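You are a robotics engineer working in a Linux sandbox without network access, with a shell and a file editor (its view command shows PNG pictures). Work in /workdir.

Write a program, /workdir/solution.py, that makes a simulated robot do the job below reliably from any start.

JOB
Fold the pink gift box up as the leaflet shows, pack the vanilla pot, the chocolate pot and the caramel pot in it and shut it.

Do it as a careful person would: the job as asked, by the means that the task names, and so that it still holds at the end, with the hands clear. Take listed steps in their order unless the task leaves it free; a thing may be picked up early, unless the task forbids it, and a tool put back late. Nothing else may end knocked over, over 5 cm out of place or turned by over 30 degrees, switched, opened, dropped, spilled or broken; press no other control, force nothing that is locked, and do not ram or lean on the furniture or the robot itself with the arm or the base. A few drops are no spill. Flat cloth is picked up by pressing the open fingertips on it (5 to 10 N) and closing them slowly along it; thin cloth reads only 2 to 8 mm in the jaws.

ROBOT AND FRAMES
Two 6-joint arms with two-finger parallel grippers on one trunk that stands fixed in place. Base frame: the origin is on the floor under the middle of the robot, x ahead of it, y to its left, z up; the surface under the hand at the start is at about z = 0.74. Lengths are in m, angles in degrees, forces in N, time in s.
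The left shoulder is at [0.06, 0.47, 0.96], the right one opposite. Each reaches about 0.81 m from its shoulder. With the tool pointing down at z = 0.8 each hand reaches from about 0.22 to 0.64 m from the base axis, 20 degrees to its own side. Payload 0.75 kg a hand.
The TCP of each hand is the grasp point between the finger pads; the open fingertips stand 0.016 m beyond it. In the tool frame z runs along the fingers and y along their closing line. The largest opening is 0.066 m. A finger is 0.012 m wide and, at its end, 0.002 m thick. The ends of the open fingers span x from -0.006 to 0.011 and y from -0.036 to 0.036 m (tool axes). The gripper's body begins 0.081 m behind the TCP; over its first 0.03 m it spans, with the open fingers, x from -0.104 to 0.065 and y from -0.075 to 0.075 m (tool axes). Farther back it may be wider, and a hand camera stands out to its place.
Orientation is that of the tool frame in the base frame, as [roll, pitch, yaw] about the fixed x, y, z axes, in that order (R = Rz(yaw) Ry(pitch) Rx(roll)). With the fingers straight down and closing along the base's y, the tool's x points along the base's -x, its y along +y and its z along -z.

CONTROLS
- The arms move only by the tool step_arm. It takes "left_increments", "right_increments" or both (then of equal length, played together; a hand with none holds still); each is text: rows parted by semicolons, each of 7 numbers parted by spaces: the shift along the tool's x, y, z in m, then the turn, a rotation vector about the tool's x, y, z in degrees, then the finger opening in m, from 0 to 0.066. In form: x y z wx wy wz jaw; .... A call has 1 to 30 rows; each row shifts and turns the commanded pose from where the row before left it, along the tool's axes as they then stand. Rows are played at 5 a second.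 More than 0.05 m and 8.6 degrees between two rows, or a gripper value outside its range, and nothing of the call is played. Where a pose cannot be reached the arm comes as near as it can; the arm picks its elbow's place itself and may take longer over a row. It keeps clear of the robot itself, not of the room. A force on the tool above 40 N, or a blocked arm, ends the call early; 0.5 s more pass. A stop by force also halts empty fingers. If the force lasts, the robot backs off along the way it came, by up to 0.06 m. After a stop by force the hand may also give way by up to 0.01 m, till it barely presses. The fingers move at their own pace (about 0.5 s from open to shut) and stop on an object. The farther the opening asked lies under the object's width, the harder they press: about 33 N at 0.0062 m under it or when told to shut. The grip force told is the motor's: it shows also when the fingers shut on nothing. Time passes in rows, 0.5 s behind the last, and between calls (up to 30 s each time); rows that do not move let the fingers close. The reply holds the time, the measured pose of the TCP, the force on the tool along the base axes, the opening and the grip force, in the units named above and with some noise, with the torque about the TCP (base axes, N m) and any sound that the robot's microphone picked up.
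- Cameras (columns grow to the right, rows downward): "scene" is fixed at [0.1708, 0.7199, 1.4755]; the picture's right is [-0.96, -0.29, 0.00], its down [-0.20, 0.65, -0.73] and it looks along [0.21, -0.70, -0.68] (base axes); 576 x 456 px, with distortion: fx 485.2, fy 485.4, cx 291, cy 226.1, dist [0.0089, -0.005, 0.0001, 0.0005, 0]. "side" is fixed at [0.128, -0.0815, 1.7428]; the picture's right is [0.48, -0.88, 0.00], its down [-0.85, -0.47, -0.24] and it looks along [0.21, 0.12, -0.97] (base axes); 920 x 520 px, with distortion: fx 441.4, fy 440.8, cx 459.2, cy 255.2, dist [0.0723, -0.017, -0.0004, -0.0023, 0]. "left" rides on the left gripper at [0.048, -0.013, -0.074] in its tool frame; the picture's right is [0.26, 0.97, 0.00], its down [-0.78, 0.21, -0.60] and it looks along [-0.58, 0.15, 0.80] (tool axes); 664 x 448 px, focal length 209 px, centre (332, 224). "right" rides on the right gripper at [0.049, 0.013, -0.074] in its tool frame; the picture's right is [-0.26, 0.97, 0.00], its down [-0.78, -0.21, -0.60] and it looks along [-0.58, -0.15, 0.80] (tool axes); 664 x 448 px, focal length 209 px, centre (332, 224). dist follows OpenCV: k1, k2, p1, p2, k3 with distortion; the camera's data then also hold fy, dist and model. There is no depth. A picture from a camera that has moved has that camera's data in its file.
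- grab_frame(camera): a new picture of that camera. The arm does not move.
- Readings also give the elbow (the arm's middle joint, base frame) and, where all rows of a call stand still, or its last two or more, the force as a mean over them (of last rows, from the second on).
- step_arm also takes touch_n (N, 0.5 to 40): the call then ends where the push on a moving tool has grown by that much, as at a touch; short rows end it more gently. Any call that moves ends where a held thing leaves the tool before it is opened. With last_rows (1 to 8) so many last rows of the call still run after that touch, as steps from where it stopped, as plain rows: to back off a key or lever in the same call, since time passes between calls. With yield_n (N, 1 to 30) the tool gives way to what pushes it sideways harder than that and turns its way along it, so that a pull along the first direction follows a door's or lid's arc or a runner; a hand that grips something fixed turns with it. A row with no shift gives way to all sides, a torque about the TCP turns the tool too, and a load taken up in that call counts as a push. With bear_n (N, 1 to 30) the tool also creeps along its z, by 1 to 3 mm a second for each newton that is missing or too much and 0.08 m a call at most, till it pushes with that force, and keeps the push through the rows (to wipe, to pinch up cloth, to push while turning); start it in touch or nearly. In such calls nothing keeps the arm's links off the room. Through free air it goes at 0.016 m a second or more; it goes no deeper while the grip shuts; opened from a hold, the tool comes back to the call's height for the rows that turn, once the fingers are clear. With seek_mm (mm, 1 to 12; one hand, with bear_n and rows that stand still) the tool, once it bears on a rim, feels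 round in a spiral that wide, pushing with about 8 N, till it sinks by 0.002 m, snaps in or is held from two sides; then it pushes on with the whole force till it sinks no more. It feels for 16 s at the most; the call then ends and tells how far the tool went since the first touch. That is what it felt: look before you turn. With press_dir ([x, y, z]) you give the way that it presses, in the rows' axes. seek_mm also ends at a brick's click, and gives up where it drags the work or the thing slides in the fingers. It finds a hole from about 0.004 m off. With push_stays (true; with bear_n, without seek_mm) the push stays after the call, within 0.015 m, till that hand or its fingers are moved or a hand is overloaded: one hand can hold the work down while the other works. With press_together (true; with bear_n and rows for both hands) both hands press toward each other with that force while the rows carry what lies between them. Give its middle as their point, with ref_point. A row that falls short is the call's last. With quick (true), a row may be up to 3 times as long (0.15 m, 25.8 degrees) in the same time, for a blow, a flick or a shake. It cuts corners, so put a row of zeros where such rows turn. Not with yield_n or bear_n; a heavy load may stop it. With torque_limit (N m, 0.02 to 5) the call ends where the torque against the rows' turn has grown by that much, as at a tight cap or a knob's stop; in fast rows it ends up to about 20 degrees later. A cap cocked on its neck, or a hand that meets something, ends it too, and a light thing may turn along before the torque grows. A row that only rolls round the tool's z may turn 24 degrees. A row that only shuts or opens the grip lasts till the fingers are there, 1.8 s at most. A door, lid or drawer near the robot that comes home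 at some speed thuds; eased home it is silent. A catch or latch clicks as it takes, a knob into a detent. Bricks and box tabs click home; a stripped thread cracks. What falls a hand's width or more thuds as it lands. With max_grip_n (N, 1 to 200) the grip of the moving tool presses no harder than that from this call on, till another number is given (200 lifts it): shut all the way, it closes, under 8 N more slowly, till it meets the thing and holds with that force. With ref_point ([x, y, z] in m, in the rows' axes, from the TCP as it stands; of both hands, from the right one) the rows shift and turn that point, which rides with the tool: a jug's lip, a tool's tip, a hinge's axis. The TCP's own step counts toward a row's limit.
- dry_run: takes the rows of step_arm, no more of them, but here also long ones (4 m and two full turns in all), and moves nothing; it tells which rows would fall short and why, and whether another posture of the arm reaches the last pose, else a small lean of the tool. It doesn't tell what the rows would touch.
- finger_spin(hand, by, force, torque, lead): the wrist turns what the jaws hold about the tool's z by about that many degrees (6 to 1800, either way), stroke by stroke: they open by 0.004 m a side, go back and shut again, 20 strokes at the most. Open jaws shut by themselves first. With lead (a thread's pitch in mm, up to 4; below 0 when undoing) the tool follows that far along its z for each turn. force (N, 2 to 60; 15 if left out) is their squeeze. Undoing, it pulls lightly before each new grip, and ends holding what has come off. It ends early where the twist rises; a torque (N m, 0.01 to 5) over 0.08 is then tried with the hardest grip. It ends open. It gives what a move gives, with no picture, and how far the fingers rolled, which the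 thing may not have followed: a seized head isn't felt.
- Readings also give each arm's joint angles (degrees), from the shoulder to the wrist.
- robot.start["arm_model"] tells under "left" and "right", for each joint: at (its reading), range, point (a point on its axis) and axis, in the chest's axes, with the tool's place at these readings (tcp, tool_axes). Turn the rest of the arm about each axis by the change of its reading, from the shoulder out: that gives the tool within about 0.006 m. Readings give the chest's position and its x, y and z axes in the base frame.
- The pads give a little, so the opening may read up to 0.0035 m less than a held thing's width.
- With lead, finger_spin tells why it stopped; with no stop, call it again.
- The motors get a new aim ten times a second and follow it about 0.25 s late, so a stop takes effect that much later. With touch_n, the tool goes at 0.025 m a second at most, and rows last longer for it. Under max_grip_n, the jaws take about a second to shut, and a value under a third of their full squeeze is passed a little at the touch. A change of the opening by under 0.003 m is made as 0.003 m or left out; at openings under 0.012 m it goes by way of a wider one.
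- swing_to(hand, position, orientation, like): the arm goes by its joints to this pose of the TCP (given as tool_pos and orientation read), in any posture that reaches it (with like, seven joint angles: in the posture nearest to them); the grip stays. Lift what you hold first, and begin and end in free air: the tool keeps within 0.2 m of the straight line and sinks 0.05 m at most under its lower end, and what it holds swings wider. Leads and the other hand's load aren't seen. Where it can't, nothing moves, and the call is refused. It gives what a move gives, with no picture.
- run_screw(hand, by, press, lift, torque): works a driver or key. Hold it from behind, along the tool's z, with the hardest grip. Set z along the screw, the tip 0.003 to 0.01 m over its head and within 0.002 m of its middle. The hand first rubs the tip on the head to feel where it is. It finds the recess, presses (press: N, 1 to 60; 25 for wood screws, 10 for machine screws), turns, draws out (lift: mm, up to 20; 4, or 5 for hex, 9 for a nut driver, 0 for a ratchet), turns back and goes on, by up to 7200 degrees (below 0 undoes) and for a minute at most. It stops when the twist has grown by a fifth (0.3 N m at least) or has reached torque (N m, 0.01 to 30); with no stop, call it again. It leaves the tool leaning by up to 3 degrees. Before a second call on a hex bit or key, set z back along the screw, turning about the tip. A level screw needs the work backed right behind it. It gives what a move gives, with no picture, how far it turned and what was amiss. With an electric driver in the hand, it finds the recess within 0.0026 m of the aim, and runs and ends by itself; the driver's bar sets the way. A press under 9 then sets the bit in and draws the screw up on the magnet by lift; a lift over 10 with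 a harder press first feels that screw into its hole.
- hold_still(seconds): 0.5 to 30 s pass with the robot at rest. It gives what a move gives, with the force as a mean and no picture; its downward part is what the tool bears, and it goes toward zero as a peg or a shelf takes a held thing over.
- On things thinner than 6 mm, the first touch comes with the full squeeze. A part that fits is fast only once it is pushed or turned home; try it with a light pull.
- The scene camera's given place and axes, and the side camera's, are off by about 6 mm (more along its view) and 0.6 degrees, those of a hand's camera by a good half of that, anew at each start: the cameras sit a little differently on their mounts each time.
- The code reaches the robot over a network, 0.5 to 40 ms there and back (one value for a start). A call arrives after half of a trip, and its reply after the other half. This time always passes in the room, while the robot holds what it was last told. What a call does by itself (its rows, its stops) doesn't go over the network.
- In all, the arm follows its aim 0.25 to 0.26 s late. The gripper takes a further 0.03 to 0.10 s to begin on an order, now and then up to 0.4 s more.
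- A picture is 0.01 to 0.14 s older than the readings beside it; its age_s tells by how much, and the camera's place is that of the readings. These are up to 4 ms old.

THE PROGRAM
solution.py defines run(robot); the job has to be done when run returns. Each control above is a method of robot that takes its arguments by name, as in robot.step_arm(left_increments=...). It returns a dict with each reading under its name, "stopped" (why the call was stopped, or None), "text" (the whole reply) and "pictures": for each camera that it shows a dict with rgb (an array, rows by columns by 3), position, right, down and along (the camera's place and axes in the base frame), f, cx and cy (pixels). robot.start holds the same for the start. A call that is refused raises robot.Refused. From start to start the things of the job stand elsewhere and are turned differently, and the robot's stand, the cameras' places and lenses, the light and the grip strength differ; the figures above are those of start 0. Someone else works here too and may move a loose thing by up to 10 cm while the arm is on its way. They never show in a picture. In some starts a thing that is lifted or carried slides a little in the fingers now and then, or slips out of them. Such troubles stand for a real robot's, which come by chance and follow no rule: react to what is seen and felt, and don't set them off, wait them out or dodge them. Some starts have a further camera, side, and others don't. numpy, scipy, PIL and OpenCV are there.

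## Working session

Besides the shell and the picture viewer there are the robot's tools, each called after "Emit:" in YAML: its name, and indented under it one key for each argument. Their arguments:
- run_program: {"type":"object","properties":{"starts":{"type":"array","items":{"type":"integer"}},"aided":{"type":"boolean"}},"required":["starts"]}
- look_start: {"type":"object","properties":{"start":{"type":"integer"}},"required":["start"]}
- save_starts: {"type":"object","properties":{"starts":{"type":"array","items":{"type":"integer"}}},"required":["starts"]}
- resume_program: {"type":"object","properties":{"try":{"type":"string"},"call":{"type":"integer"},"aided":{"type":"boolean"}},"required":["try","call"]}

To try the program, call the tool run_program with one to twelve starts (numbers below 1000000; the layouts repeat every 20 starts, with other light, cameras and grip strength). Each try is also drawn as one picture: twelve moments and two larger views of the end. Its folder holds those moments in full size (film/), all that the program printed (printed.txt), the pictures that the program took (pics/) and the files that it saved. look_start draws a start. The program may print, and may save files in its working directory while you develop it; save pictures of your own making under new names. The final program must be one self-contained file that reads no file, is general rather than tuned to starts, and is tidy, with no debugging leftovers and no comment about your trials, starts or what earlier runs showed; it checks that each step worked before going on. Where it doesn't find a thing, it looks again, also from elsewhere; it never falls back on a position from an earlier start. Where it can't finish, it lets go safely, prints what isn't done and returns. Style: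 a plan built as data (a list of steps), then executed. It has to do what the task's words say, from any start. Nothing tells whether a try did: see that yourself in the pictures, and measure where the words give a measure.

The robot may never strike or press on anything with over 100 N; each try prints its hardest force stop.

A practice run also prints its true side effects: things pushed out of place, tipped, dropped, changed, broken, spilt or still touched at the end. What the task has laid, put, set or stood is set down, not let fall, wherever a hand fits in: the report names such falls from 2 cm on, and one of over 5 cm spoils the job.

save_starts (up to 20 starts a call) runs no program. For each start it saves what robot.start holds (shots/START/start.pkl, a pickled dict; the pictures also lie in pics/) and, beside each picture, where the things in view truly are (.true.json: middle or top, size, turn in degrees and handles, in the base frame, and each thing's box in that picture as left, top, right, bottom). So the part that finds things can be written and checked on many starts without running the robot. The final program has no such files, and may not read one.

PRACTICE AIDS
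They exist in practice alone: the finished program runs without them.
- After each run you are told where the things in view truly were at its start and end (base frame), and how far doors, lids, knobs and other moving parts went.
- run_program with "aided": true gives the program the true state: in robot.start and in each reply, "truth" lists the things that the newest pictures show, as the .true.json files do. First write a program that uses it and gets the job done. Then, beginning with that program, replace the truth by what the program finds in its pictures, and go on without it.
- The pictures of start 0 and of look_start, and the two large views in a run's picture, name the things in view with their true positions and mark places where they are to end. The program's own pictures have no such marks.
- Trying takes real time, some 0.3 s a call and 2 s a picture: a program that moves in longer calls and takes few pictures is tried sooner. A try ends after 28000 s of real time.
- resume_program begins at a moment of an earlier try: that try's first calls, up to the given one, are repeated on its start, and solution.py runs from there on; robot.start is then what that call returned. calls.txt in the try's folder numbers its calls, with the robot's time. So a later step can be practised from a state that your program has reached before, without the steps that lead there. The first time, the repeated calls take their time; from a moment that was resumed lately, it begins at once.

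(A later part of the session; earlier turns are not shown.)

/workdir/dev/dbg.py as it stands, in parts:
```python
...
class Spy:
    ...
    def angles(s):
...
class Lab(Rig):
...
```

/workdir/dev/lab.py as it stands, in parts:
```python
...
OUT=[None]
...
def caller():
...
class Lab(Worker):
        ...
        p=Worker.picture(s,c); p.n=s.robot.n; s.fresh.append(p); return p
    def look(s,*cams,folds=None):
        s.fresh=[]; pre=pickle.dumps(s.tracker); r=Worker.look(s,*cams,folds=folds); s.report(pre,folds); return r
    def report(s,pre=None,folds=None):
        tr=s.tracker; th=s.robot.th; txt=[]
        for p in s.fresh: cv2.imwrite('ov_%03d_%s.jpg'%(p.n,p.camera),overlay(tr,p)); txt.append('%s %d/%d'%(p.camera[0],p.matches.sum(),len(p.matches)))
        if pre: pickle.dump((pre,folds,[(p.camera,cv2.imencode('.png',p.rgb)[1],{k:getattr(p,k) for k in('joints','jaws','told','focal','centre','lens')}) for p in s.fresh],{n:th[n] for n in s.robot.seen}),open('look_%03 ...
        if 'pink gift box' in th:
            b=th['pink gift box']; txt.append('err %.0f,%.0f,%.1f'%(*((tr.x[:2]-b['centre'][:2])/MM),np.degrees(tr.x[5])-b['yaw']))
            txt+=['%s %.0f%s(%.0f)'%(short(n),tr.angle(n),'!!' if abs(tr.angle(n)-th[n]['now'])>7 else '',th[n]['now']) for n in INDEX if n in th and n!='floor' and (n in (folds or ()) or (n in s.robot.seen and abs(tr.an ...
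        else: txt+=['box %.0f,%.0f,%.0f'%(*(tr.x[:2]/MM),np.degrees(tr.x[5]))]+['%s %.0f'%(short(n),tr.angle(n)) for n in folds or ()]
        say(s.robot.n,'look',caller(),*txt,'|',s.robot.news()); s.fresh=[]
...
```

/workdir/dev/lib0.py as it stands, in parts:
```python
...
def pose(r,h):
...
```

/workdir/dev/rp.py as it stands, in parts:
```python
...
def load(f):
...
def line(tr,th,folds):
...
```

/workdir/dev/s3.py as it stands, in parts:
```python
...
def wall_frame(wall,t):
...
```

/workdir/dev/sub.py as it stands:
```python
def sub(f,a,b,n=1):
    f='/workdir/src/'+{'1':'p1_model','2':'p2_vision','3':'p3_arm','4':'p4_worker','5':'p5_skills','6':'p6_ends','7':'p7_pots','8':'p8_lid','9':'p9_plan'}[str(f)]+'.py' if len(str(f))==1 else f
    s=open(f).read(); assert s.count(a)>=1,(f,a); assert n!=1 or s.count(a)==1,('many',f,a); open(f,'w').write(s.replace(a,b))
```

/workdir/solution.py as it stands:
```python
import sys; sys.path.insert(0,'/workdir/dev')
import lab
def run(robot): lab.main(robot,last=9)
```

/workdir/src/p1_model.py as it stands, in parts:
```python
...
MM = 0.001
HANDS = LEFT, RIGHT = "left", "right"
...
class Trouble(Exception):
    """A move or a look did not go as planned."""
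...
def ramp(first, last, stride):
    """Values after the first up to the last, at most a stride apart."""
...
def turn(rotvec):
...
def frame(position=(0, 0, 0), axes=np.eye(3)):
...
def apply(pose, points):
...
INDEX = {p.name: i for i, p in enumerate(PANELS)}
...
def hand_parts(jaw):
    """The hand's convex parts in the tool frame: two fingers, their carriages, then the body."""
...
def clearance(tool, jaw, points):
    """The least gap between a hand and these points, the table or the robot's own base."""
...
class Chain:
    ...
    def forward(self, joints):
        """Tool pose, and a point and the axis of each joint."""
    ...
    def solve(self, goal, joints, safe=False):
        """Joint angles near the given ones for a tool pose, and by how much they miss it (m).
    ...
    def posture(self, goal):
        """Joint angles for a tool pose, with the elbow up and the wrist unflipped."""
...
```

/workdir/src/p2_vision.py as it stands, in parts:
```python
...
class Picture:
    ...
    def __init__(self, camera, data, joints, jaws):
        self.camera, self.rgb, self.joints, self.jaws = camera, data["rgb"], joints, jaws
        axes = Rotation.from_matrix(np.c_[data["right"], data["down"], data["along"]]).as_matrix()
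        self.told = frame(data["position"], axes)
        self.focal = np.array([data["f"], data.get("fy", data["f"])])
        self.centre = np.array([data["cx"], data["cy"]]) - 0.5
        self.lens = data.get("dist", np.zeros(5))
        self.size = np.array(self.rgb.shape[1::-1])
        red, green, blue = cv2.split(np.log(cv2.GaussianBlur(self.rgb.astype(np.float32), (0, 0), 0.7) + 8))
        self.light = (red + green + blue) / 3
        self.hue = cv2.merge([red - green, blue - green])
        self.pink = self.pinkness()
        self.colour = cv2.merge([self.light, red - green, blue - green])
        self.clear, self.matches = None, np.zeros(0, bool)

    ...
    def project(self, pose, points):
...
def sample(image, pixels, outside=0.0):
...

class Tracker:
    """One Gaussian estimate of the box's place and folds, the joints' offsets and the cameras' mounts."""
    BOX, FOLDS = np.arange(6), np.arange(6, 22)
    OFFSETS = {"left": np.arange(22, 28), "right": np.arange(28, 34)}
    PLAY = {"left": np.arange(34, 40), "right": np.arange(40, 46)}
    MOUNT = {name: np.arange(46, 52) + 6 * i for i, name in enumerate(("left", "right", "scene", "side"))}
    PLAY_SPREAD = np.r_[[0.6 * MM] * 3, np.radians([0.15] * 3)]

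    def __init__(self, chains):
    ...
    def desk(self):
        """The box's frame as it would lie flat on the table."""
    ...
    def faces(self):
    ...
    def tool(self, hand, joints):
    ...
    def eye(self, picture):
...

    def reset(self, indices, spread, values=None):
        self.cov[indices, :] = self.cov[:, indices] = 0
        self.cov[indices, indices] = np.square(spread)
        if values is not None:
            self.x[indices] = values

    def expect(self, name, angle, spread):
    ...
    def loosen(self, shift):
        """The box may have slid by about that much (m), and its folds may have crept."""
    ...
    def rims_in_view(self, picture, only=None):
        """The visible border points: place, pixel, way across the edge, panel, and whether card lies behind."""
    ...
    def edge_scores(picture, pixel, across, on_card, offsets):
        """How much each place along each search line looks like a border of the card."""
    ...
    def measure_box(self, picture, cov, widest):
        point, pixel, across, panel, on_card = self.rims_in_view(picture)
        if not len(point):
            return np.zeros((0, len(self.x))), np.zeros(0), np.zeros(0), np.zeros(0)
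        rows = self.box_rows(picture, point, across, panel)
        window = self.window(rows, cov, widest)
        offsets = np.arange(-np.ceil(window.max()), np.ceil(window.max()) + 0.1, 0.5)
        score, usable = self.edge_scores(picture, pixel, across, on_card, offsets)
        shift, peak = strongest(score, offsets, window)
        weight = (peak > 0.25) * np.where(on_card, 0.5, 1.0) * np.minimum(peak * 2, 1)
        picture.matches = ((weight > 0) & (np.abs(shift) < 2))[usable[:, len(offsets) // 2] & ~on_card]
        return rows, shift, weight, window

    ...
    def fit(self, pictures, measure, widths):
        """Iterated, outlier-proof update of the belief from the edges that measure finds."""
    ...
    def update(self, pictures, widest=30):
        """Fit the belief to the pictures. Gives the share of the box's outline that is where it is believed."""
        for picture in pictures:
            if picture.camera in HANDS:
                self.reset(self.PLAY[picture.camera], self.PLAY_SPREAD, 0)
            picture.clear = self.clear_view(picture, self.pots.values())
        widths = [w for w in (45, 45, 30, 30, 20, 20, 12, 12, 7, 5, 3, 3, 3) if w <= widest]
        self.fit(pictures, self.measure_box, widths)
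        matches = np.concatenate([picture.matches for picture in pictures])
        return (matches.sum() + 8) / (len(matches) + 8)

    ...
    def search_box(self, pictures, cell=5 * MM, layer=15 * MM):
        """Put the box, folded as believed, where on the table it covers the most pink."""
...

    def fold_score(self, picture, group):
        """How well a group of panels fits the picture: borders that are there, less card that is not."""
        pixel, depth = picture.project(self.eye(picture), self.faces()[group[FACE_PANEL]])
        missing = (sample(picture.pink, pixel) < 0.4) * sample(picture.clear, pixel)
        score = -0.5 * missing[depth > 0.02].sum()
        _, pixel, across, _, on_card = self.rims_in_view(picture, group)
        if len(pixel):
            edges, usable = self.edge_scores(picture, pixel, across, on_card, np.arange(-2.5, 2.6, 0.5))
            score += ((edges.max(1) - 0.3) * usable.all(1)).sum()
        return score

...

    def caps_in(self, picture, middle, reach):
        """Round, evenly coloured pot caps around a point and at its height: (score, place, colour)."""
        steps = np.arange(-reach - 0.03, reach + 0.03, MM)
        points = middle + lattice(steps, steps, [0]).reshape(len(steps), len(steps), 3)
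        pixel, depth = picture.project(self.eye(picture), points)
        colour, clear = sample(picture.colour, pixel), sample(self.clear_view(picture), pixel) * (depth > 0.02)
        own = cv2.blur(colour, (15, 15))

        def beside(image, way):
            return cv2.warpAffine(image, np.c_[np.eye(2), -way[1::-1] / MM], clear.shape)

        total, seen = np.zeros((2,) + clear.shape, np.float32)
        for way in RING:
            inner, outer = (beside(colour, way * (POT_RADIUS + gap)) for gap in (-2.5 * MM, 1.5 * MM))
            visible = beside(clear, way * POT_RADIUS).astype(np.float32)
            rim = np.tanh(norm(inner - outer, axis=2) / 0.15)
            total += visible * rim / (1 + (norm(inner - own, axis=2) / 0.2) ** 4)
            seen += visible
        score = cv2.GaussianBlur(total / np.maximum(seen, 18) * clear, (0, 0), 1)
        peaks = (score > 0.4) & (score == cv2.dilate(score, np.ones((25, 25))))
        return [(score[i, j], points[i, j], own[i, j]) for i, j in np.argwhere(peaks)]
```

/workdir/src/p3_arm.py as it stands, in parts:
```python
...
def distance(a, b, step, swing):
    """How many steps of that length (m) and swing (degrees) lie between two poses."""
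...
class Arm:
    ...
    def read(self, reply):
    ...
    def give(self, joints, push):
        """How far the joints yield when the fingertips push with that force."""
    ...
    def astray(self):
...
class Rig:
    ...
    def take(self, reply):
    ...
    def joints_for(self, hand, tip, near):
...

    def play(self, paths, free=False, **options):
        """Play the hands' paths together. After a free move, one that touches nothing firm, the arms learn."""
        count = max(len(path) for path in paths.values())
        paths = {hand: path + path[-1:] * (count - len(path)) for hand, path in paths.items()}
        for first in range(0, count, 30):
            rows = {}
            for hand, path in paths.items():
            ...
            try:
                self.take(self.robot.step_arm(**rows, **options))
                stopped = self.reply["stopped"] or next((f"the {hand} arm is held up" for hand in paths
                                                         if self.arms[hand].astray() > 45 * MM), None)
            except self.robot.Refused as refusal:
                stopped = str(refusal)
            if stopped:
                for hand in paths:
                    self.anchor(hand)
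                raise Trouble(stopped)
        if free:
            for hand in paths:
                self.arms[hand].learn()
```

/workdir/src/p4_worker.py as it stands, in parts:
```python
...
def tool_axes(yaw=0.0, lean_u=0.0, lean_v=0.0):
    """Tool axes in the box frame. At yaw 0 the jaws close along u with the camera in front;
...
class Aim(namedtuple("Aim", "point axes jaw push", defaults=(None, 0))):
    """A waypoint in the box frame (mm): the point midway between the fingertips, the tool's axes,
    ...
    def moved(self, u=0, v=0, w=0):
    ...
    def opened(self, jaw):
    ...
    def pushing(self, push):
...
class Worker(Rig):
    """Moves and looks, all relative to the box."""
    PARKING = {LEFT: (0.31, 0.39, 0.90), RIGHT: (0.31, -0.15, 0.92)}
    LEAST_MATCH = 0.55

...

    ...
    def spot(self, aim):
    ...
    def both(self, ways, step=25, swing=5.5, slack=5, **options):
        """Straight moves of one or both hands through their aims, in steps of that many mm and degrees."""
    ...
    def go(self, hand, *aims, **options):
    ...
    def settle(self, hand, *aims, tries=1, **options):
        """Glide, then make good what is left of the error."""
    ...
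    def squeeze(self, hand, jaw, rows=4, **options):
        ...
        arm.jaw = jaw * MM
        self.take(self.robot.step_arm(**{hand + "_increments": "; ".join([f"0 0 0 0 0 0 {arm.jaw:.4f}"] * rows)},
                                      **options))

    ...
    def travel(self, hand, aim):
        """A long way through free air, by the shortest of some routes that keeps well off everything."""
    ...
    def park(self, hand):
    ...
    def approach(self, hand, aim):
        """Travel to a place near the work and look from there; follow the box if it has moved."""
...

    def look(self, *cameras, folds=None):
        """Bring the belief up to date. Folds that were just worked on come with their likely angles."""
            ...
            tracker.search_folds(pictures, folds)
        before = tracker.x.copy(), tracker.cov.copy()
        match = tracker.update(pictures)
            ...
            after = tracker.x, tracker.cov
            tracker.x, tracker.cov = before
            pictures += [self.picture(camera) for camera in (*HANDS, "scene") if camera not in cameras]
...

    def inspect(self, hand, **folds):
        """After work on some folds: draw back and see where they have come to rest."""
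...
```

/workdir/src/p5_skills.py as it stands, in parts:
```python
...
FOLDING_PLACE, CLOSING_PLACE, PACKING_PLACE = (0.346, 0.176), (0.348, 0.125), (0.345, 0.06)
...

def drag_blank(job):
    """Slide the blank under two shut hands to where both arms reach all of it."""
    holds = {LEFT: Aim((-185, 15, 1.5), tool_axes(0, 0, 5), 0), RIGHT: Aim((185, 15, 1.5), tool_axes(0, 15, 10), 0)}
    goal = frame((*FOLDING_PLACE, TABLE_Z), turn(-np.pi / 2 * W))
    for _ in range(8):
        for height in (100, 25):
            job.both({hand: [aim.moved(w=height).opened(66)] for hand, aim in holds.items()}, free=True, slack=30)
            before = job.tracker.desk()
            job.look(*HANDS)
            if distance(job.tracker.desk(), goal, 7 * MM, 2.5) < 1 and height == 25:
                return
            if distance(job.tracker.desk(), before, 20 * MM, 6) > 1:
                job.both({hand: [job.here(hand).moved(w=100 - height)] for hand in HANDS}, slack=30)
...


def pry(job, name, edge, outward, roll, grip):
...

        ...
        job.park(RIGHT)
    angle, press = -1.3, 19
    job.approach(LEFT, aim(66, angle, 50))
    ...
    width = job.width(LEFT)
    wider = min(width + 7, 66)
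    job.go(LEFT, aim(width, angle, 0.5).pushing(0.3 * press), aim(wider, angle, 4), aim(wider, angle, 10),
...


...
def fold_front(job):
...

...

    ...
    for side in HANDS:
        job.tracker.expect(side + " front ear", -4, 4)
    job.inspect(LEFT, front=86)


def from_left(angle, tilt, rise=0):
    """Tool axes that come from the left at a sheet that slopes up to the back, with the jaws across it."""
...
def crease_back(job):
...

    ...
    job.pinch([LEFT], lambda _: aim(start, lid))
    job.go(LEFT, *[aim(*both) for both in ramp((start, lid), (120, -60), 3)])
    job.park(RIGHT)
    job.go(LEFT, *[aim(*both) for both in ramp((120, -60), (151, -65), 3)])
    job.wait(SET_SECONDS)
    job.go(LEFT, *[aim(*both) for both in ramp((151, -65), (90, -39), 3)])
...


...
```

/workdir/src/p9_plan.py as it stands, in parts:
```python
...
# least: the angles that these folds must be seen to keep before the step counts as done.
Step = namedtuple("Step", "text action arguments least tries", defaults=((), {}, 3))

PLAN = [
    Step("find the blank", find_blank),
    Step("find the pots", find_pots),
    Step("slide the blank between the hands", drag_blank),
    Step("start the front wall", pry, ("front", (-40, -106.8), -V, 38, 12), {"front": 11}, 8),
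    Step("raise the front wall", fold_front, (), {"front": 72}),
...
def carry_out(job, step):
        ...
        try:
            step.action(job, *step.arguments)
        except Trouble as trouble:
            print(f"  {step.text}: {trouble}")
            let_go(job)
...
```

```bash
cd /workdir; python3 - <<'E'
import sys; sys.path.insert(0,'dev')
from sub import sub
s=open('src/p2_vision.py').read()
a=s.index('    def fold_score(self'); b=s.index('    def caps_in(self')
s=s[:a]+'''    def agreement(self, picture):
        """How well the belief fits the picture: borders that are there, less card that is not."""
        pixel, depth = picture.project(self.eye(picture), self.faces())
        missing = (sample(picture.pink, pixel) < 0.4) * sample(picture.clear, pixel)
        score = -0.5 * missing[depth > 0.02].sum()
        _, pixel, across, _, on_card = self.rims_in_view(picture)
        if len(pixel):
            edges, usable = self.edge_scores(picture, pixel, across, on_card, np.arange(-2, 2.1, 0.5))
            score += ((edges.max(1) - 0.3) * usable.all(1)).sum()
        return score

    def locate(self, pictures, likely, former):
        """Update the belief after work on some folds. Each lies at its likely angle or, if that doesn't fit,
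        is sought from there to its former one. Gives the score, the share of the outline found, and the belief."""
        start = self.belief()

        def trial(angles):
            self.believe(start)
            for name, angle in angles.items():
                self.expect(name, angle, 5)
            match = self.update(pictures)
            odds = sum(3 * np.log(1 + ((self.angle(name) - angle) / 8) ** 2) for name, angle in likely.items())
            found = np.concatenate([picture.matches for picture in pictures])
            return Fit(sum(map(self.agreement, pictures)) - odds, match, self.belief(), found)

        best = trial(likely)
        for name in sorted(likely, key=INDEX.get):
            own = best.found[best.found[:, 0] == INDEX[name], 1]
            if len(own) < 12 or own.mean() < 0.85 or best.match < 0.8:
                self.believe(best.belief)
                angles, (low, high) = {other: self.angle(other) for other in likely}, sorted((former[name], likely[name]))
                others = [trial({**angles, name: angle}) for angle in ramp(low - 20, high + 12, 13)]
                best = max([best] + others, key=lambda fit: fit.score)
        self.believe(best.belief)
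        return best

'''+s[b:]
s=s.replace('''class Tracker:''','''Fit = namedtuple("Fit", "score match belief found")


class Tracker:''')
open('src/p2_vision.py','w').write(s)
sub(2,'''    def reset(self, indices''','''    def belief(self):
        return self.x.copy(), self.cov.copy()

    def believe(self, belief):
        self.x, self.cov = (part.copy() for part in belief)

    def reset(self, indices''')
sub(2,'''        picture.matches = ((weight > 0) & (np.abs(shift) < 2))[usable[:, len(offsets) // 2] & ~on_card]''','''        picture.matches = np.c_[panel, (weight > 0) & (np.abs(shift) < 2)][usable[:, len(offsets) // 2] & ~on_card]''')
sub(2,'''self.clear, self.matches = None, np.zeros(0, bool)''','''self.clear, self.matches = None, np.zeros((0, 2), int)''')
sub(2,'''        matches = np.concatenate([picture.matches for picture in pictures])''','''        matches = np.concatenate([picture.matches[:, 1] for picture in pictures])''')
s=open('src/p4_worker.py').read()
a=s.index('    def look(self'); b=s.index('    def inspect(self')
s=s[:a]+'''    def look(self, *cameras, folds=()):
        """Bring the belief up to date. Folds that were just worked on come with their likely angles.
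        If the box is not as believed, all cameras look and the whole table is searched."""
        tracker, pictures = self.tracker, [self.picture(camera) for camera in cameras]
        tracker.loosen(2 * MM)
        likely, former, before = dict(folds), {name: self.angle(name) for name in folds}, tracker.belief()
        if tracker.locate(pictures, likely, former).match < self.LEAST_MATCH:
            pictures += [self.picture(camera) for camera in (*HANDS, "scene") if camera not in cameras]
            fits = []
            for guess in [None, likely] + [former] * bool(folds):
                tracker.believe(before)
                if guess is not None:
                    for name, angle in guess.items():
                        tracker.expect(name, angle, 5)
                    tracker.search_box(pictures)
                fits.append(tracker.locate(pictures, guess or likely, likely if guess is former else former))
            tracker.believe(max(fits, key=lambda fit: fit.score).belief)
        return pictures[0]

'''+s[b:]
s=s.replace('LEAST_MATCH = 0.55','LEAST_MATCH = 0.68')
open('src/p4_worker.py','w').write(s)
sub(5,'''        before = tracker.x.copy(), tracker.cov.copy()''','''        before = tracker.belief()''')
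sub(5,'''        tracker.x, tracker.cov = before''','''        tracker.believe(before)''')
sub('dev/lab.py',"p.matches.sum(),","p.matches[:,1].sum(),")
sub('dev/lab.py',"def look(s,*cams,folds=None):","def look(s,*cams,folds=()):")
E
cat > dev/r2.py <<'E'
from rp import *
class Fake(Worker):
    def __init__(s,tr,pics): s.tracker=tr; s.pics={p.camera:p for p in pics}
    def picture(s,c): return s.pics.get(c) or next(iter(s.pics.values()))
for f in sys.argv[1:]:
    tr,folds,pics,th=load(f)
    if not folds and len(sys.argv)>12: continue
    t=time.time(); j=Fake(tr,pics); j.look(*[p.camera for p in pics],folds=folds or ())
    print(f[-22:-4].replace('/look',''),line(tr,th,folds),'%.1fs'%(time.time()-t))
E
cd dev; python3 r2.py /workdir/runs/090_start[61]/look_*.pkl | cut -c1-130
```

```text
90_start1_038 err -4,-1,-0.2 F 17(20) 0.6s
90_start1_051 err -4,-2,-0.2 F 88(88) 0.7s
90_start1_064 err -4,-1,-0.2 lw 16(17) 0.6s
90_start1_077 err -4,-1,-0.2 li 24(24) 0.6s
90_start1_092 err -4,-2,-0.1 ri 24(22) 0.6s
90_start1_108 err -4,-1,0.5 B 44(45) 5.4s
90_start1_124 err -3,-1,-0.4 B 43(42) L 22(24) 54.4s
90_start6_036 err -8,0,0.7 F 1(-0) 0.6s
90_start6_056 err -8,2,0.7 F 1(1) 1.0s
90_start6_070 err -8,2,0.4 F 2(1) 0.5s
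90_start6_084 err -8,3,-0.0 F 19(20) 0.6s
90_start6_096 err -9,2,0.3 F 31(33) 2.7s
90_start6_106 err -9,3,0.8 F 14!!(33) 3.2s
90_start6_121 err -9,3,0.9 F 32(33) 3.9s
90_start6_135 err -8,3,0.3 F 30(33) 3.6s
90_start6_148 err -9,2,0.4 F 88(88) rfe -4!!(-12) 0.7s
90_start6_159 err -8,2,0.3 lw 2(1) rfe -4!!(-12) 0.6s
90_start6_171 err -8,2,0.3 lw 18(19) rfe -4!!(-12) 0.6s
90_start6_184 err -8,2,0.3 li 25(25) rfe -4!!(-12) 0.6s
90_start6_199 err -8,2,0.3 rfe -4!!(-12) ri 24(24) 0.7s
90_start6_213 err -7,2,0.9 B 45(45) rfe -4!!(-12) 5.5s
90_start6_229 err -6,0,-0.1 B 44(44) L 14(15) 53.8s
```

```bash
cd /workdir; grep -n "def .*back\|def .*crease" dev/s3.py dev/dbg.py | head; sed -n '/^def crease_back/,/^def /p' dev/s3.py | cut -c1-220; cat > dev/r3.py <<'E'
from rp import *
st=pickle.load(open('/workdir/runs/090_start2/states.pkl','rb')); d,th,k=pickle.loads(st[107]); job=Lab.__new__(Lab); job.__dict__.update(d)
def comp(hand,a):
    sp=job.spot(a); q,m=job.joints_for(hand,sp.pose,job.chains[hand].posture(sp.pose@inv(TIP))); D=job.tracker.desk()[:3,:3]; arm=job.arms[hand]
    C=np.array([D.T@((arm.chain.forward(q+arm.give(q,D[:,i]))[0]@TIP)[:3,3]-(arm.chain.forward(q)[0]@TIP)[:3,3]) for i in range(3)]).T*1000
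    return C
def aim(angle, lid):
    foot, up, _ = wall_frame("back", angle)
    return Aim(foot + 55.8 * up - 84 * U + 20 * wall_frame("back", angle + lid)[1], from_left(angle + lid, 40), 0)
np.set_printoptions(precision=2)
for a,e in(((120,-60),(-3,9.5,9)),((151,-65),(2,1.4,9))):
    C=comp(LEFT,aim(*a)); print(C,np.linalg.solve(C,e))
print(comp(RIGHT,FLOOR_HOLDS[RIGHT])); print(comp(LEFT,Aim((-40,-76,0),tool_axes(90)))); print(comp(LEFT,Aim((-116,169,0),tool_axes(0))))
E
cd dev; python3 r3.py
```

```text
dev/s3.py:6:def back_off(spot,d): return (spot[0]-d*spot[1][:,2],)+tuple(spot[1:3])
dev/s3.py:59:def raise_back(b):
dev/s3.py:70:def overfold_back(b,t0=55,top=151,hold=8):
dev/s3.py:190:def crease_spot(h,to,tt,slope,lean,gap=0,f=0,fa=90,r=7):
dev/s3.py:195:def crease_top(b,h):
dev/s3.py:389:def roll_crease(b,h,w0=33,w=38,lean=56,grip=22,f=10,end=12):
dev/dbg.py:5:def short(n): return {'front':'F','back':'B','lid':'L','tuck':'T'}.get(n) or ''.join(w[0] for w in n.split())
dev/dbg.py:90:def aim(back,camera):
[[ 1.81 -0.57  0.27]
 [-0.57  1.42  0.42]
 [ 0.27  0.43  0.87]] [-2.09  3.02  9.46]
[[ 1.44 -0.66  0.2 ]
 [-0.66  1.59  0.45]
 [ 0.2   0.45  0.71]] [-3.58 -5.53 17.33]
[[ 1.5   1.7  -1.03]
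 [ 1.67  5.14  0.4 ]
 [-1.03  0.4   2.2 ]]
[[ 1.42 -0.14  0.38]
 [-0.14  1.44  0.39]
 [ 0.38  0.39  0.51]]
[[ 3.57 -0.79  0.23]
 [-0.8   1.29  0.72]
 [ 0.23  0.73  1.22]]
```

```bash
cd /workdir; python3 - <<'E'
import sys; sys.path.insert(0,'dev')
from sub import sub
sub(3,'''            try:
                self.take(self.robot.step_arm(**rows, **options))
                stopped = self.reply["stopped"] or next((f"the {hand} arm is held up" for hand in paths
                                                         if self.arms[hand].astray() > 45 * MM), None)
            except self.robot.Refused as refusal:
                stopped = str(refusal)
            if stopped:
                for hand in paths:
                    self.anchor(hand)
                raise Trouble(stopped)
''','''            self.send(**rows, **options)
''')
sub(3,'''    def play(self, paths''','''    def send(self, **arguments):
        """One step_arm call. If it doesn't run its course, both commanded poses have to be made known again."""
        try:
            self.take(self.robot.step_arm(**arguments))
            stopped = self.reply["stopped"]
        except self.robot.Refused as refusal:
            stopped = str(refusal)
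        if stopped or any(arm.astray() > 45 * MM for arm in self.arms.values()):
            for hand in HANDS:
                self.anchor(hand)
            raise Trouble(stopped or "an arm is held up")

    def play(self, paths''')
sub(4,'''        self.take(self.robot.step_arm(**{hand + "_increments": "; ".join([f"0 0 0 0 0 0 {arm.jaw:.4f}"] * rows)},
                                      **options))''','''        self.send(**{hand + "_increments": "; ".join([f"0 0 0 0 0 0 {arm.jaw:.4f}"] * rows)}, **options)''')
s=open('src/p5_skills.py').read()
a=s.index('    angle, press = -1.3, 19'); b=s.index('    wider = min(')
s=s[:a]+'''    job.approach(LEFT, aim(66, 0, 50))
    for angle in (-1.4, -2.2, -0.8, -2.8):
        job.settle(LEFT, aim(66, angle, 9), tries=2, max_grip_n=grip)
        job.engaged[LEFT] = "pry"
        job.go(LEFT, aim(66, angle, 1.5), aim(66, angle).pushing(14), step=4)
        press = 14 + np.clip(27 - norm(job.arms[LEFT].force), -5, 5)
        job.go(LEFT, aim(66, angle).pushing(press))
        job.squeeze(LEFT, 42)
        width = job.width(LEFT)
        if width > 56:
            break
        job.go(LEFT, aim(width, angle, 7))
    for angles, least in ((np.r_[ramp(angle, 1, 0.3), ramp(1, 3, 0.5), ramp(3, 14, 1)], 56),
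                          (ramp(14, roll, 1.5), 47), ([roll] * 16, 47)):
        if job.width(LEFT) > least:
            job.go(LEFT, *[aim(width - 7 * (a / 42) ** 2, a).opened(42).pushing(press) for a in angles])
            angle = angles[-1]
    width = job.width(LEFT)
'''+s[b:]
open('src/p5_skills.py','w').write(s)
sub(5,'''job.tracker.expect(side + " front ear", -4, 4)''','''job.tracker.expect(side + " front ear", -11, 4)''')
sub(5,'''    holds = {LEFT: Aim((-185, 15, 1.5), tool_axes(0, 0, 5), 0), RIGHT: Aim((185, 15, 1.5), tool_axes(0, 15, 10), 0)}
    goal = frame((*FOLDING_PLACE, TABLE_Z), turn(-np.pi / 2 * W))
    for _ in range(8):''','''    holds = {LEFT: Aim((-142, 0, 1.5), tool_axes(0, -8, 3), 0), RIGHT: Aim((142, 0, 1.5), tool_axes(0, 18, 3), 0)}
    goal = frame((*FOLDING_PLACE, TABLE_Z), turn(-np.pi / 2 * W))
    for hand in HANDS:
        if job.angle("front") > 5:
            job.travel(hand, holds[hand].moved(w=100).opened(66))
    for _ in range(8):''')
sub(5,'''        for height in (100, 25):
            job.both({hand: [aim.moved(w=height).opened(66)] for hand, aim in holds.items()}, free=True, slack=30)
            before = job.tracker.desk()
            job.look(*HANDS)
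            if distance(job.tracker.desk(), goal, 7 * MM, 2.5) < 1 and height == 25:
                return
''','''        for height, jaw in ((100, 66), (30, 40)):
            job.both({hand: [aim.moved(w=height).opened(jaw)] for hand, aim in holds.items()}, free=True, slack=30)
            before = job.tracker.desk()
            job.look(*HANDS)
            if distance(job.tracker.desk(), goal, 7 * MM, 2.5) < 1 and height == 30:
                return
''')
sub(5,'''    def aim(angle, lid):
        foot, up, _ = wall_frame("back", angle)
        return Aim(foot + 55.8 * up - 84 * U + 20 * wall_frame("back", angle + lid)[1], from_left(angle + lid, 40), 0)
''','''    def aim(angle, lid, effort=0):
        foot, up, inner = wall_frame("back", angle)
        push = np.interp(angle, [50, 100, 128, 151], [0, 5, 5, 0]) * inner - np.interp(angle, [65, 90, 128, 151], [0, 11, 8, 0]) * W
        return Aim(foot + 55.8 * up - 84 * U + 20 * wall_frame("back", angle + lid)[1], from_left(angle + lid, 40), 0, effort * push)
''')
sub(5,'''    job.go(LEFT, *[aim(*both) for both in ramp((start, lid), (120, -60), 3)])
    job.park(RIGHT)
    job.go(LEFT, *[aim(*both) for both in ramp((120, -60), (151, -65), 3)])
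''','''    job.go(LEFT, *[aim(*both, 1) for both in ramp((start, lid), (128, -62), 3)])
    job.look(RIGHT, folds={"back": 122, "lid": -56})
    if job.angle("back") < 106:
        raise Trouble("the back wall has not come over")
    job.park(RIGHT)
    job.go(LEFT, *[aim(*both, 1) for both in ramp((128, -62), (151, -65), 3)])
''')
sub(9,'''Step = namedtuple("Step", "text action arguments least tries", defaults=((), {}, 3))''','''Step = namedtuple("Step", "text action arguments least tries", defaults=((), {}, 3))
FOLDING_ACTIONS = (pry, fold_front, raise_back, crease_back, fold_ear, stand_wall)''')
sub(9,'''        try:
            step.action(job, *step.arguments)
''','''        try:
            if step.action in FOLDING_ACTIONS and off_place(job, FOLDING_PLACE, 22 * MM, 9):
                drag_blank(job)
            step.action(job, *step.arguments)
''')
sub(5,'''    goal = frame((*FOLDING_PLACE, TABLE_Z), turn(-np.pi / 2 * W))
''','')
sub(5,'''distance(job.tracker.desk(), goal, 7 * MM, 2.5) < 1 and height == 30''','''height == 30 and not off_place(job, FOLDING_PLACE, 7 * MM, 2.5)''')
sub(5,'''def drag_blank(job):''','''def off_place(job, place, shift, swing):
    """Whether the box lies farther than that from a place, or more turned than that from square."""
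    return distance(job.tracker.desk(), frame((*place, TABLE_Z), turn(-np.pi / 2 * W)), shift, swing) > 1


def drag_blank(job):''')
E
cat > dev/fk.py <<'E'
"""kinematic dry run of the plan: Python errors, reach, clearances"""
from rp import *
import lab,p7_pots,p5_skills,p6_ends
lab.OUT[0]=sys.stdout
st=pickle.load(open('/workdir/runs/090_start2/states.pkl','rb'))
class Fk(Worker):
    n=0; rows=0
    def play(s,paths,free=False,**kw):
        s.n+=1; N=max(map(len,paths.values())); s.rows+=N; worst=(1,0); gap={h:1 for h in paths}; txt=[]
        for i in range(N):
            for h,p in paths.items():
                q,j,f=p[min(i,len(p)-1)]; a=s.arms[h]; a.joints=a.aim=q; a.jaw=j; a.push=f; a.width=max(j,s.thick)
            T={h:s.tracker.tool(h,s.arms[h].joints) for h in HANDS}
            for h in paths:
                o=OTHER[h]; pts=apply(T[o],np.vstack([(p[:,None]+p).reshape(-1,3)/2 for p in hand_parts(s.arms[o].width)]))
                z=T[h].copy(); z[2,3]+=1; worst=min(worst,(clearance(z,s.arms[h].width,pts+(0,0,1)),i))
                if not s.engaged[h]: gap[h]=min(gap[h],clearance(T[h],s.arms[h].width,s.tracker.faces()))
        for h in paths:
            Q=np.degrees([p[0] for p in paths[h]])
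            if Q[:,4].min()<10: txt.append(h[0]+' q5=%.0f'%Q[:,4].min())
            if Q[:,2].min()<26: txt.append(h[0]+' q3=%.0f'%Q[:,2].min())
            if np.abs(Q[:,[3,5]]).max()>168: txt.append(h[0]+' q46=%.0f'%np.abs(Q[:,[3,5]]).max())
            if gap[h]<.005: txt.append(h[0]+' gap=%.0f'%(gap[h]/MM))
        if worst[0]<.012: txt.append('hands/base %.0f'%(worst[0]/MM))
        if txt: print('  ',caller(),N,*txt)
    thick=.001
    def straight_path(s,*a,**k):
        path,miss=Worker.straight_path(s,*a,**k)
        if miss>.001: print('   MISS %.1f'%(miss/MM),caller())
        return path,miss
    def wait(s,t): s.n+=1
    def anchor(s,h): print('   anchor',caller())
    def squeeze(s,h,j,**k): s.arms[h].jaw=j*MM; s.arms[h].width=.06
    def width(s,h):
        c=caller()
        if c.startswith('pry'): return 58
        if c.startswith(('pick','pack')) and s.engaged[h]=='pot': return 48
        return s.arms[h].width/MM
    def look(s,*c,folds=()):
        s.n+=len(c)
        for n in folds: s.tracker.expect(n,folds[n],2)
def fake(call,first,last,shift=(0,0,0),pots=None,verbose=True):
    d,th,k=pickle.loads(st[call]); job=Fk.__new__(Fk); job.__dict__.update(d); job.tracker.x[:2]=np.add(FOLDING_PLACE,np.multiply(shift[:2],MM)); job.tracker.x[5]=np.radians(-90+shift[2])
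    if pots: job.tracker.pots={n:np.r_[p,CAP_HEIGHTS[0]] for n,p in zip(POTS,pots)}
    p7_pots.sight_pot=lambda job,n:True; p7_pots.cap_near=lambda job,pic,place,r:place
    sd=p6_ends.__dict__.setdefault('_rs',p6_ends.roll_strip)
    def rs(job,*a): sd(job,*a); job.clicks+=1
    p6_ends.roll_strip=rs
    for i in range(first,last+1):
        step=PLAN[i]; print('STEP',i,step.text,job.n,job.rows)
        try: step.action(job,*step.arguments)
        except Trouble as e: print('   TROUBLE',e,[f.name+':%d'%f.lineno for f in traceback.extract_tb(e.__traceback__)][1:3])
    print('end',job.n,job.rows); return job
if __name__=='__main__':
    fake(6,int(sys.argv[1]),int(sys.argv[2]),tuple(map(float,sys.argv[3:6])) or (0,0,0))
E
cd dev; time python3 fk.py 2 27
```

```text
STEP 2 slide the blank between the hands 0 0
STEP 3 start the front wall 6 13
STEP 4 raise the front wall 21 134
   fold_front:116 7 hands/base 12
   fold_front:118 2 hands/base 12
   fold_front:119 1 hands/base 12
   fold_front:122 45 hands/base 4
   fold_front:124 14 hands/base 4
STEP 5 start the left wing 32 211
STEP 6 start the left end 44 300
STEP 7 start the right end 56 392
   pry:71 8 r gap=-11
STEP 8 lift the back wall 70 517
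   raise_back:146 2 l gap=4
STEP 9 raise the back wall 84 658
   crease_back:173 8 r gap=-4
STEP 10 fold in the left back ear 99 777
STEP 11 fold in the left front ear 115 868
STEP 12 fold in the right back ear 128 916
   fold_ear:201 8 r gap=-4
STEP 13 fold in the right front ear 146 1026
STEP 14 stand the front wall upright 159 1075
   stand_wall:225 8 l gap=-0
   stand_wall:225 45 hands/base 11
   stand_wall:228 4 hands/base 11
   stand_wall:229 6 hands/base 11
STEP 15 raise the right end wall 172 1172
STEP 16 lock the right end wall 192 1282
STEP 17 raise the left end wall 222 1454
   raise_end:57 8 l gap=0
STEP 18 lock the left end wall 240 1563
STEP 19 slide the box to the pots 270 1737
   slide_to_pots:157 7 l gap=1
   slide_to_pots:157 7 r gap=1
STEP 20 pack the vanilla pot 282 1797
STEP 21 pack the chocolate pot 296 1872
STEP 22 pack the caramel pot 310 1940
STEP 23 fold the lid's wings 324 2011
STEP 24 fold the tuck flap 342 2117
STEP 25 put the wings inside the end walls 354 2203
STEP 26 put the tuck flap inside the front wall 368 2272
   enter_tuck:123 6 l gap=2
   enter_tuck:130 6 r gap=-9 hands/base 2
STEP 27 press the lid shut 386 2349
   press_lid:136 5 r gap=2 hands/base 2
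   press_lid:140 6 r gap=-3
end 395 2401
real	0m44.052s
user	0m43.589s
sys	0m0.149s
```

```bash
cd /workdir; sed -i 's/last=9/last=None/' solution.py; cat > dev/sm.sh <<'E'
#!/bin/bash
# summary of a run: sm.sh 091
for d in /workdir/runs/$1_*; do echo "--- $(basename $d) $(tail -1 $d/out.txt | cut -c1-100)"; awk '/== STEP/{st=$3} /^>>/{print "  ["st"]",last,substr($0,6,125)} /!!/{s=$0; n=gsub(/[a-zA-Z]+ -?[0-9]+!!\(-?[0-9]+\)/,"<&>",s); o=""; while(match(s,/<[^>]*>/)){o=o substr(s,RSTART,RLENGTH); s=substr(s,RSTART+RLENGTH)}; if(o!=po) print "  ["st"]",$1,o; po=o} /Error/{print} /^[0-9]/{last=$1}' $d/out.txt | head -${2:-14}; done
E
cat > dev/st.sh <<'E'
#!/bin/bash
# st.sh 091 start step [step2]
sed -n "/== STEP $3 /,/== STEP $((${4:-$3}+1)) /p" /workdir/runs/$1_start$2/out.txt | cut -c1-${W:-190} | sed 's/ | $//'
E
chmod +x dev/*.sh
```

```text
(no output)
```

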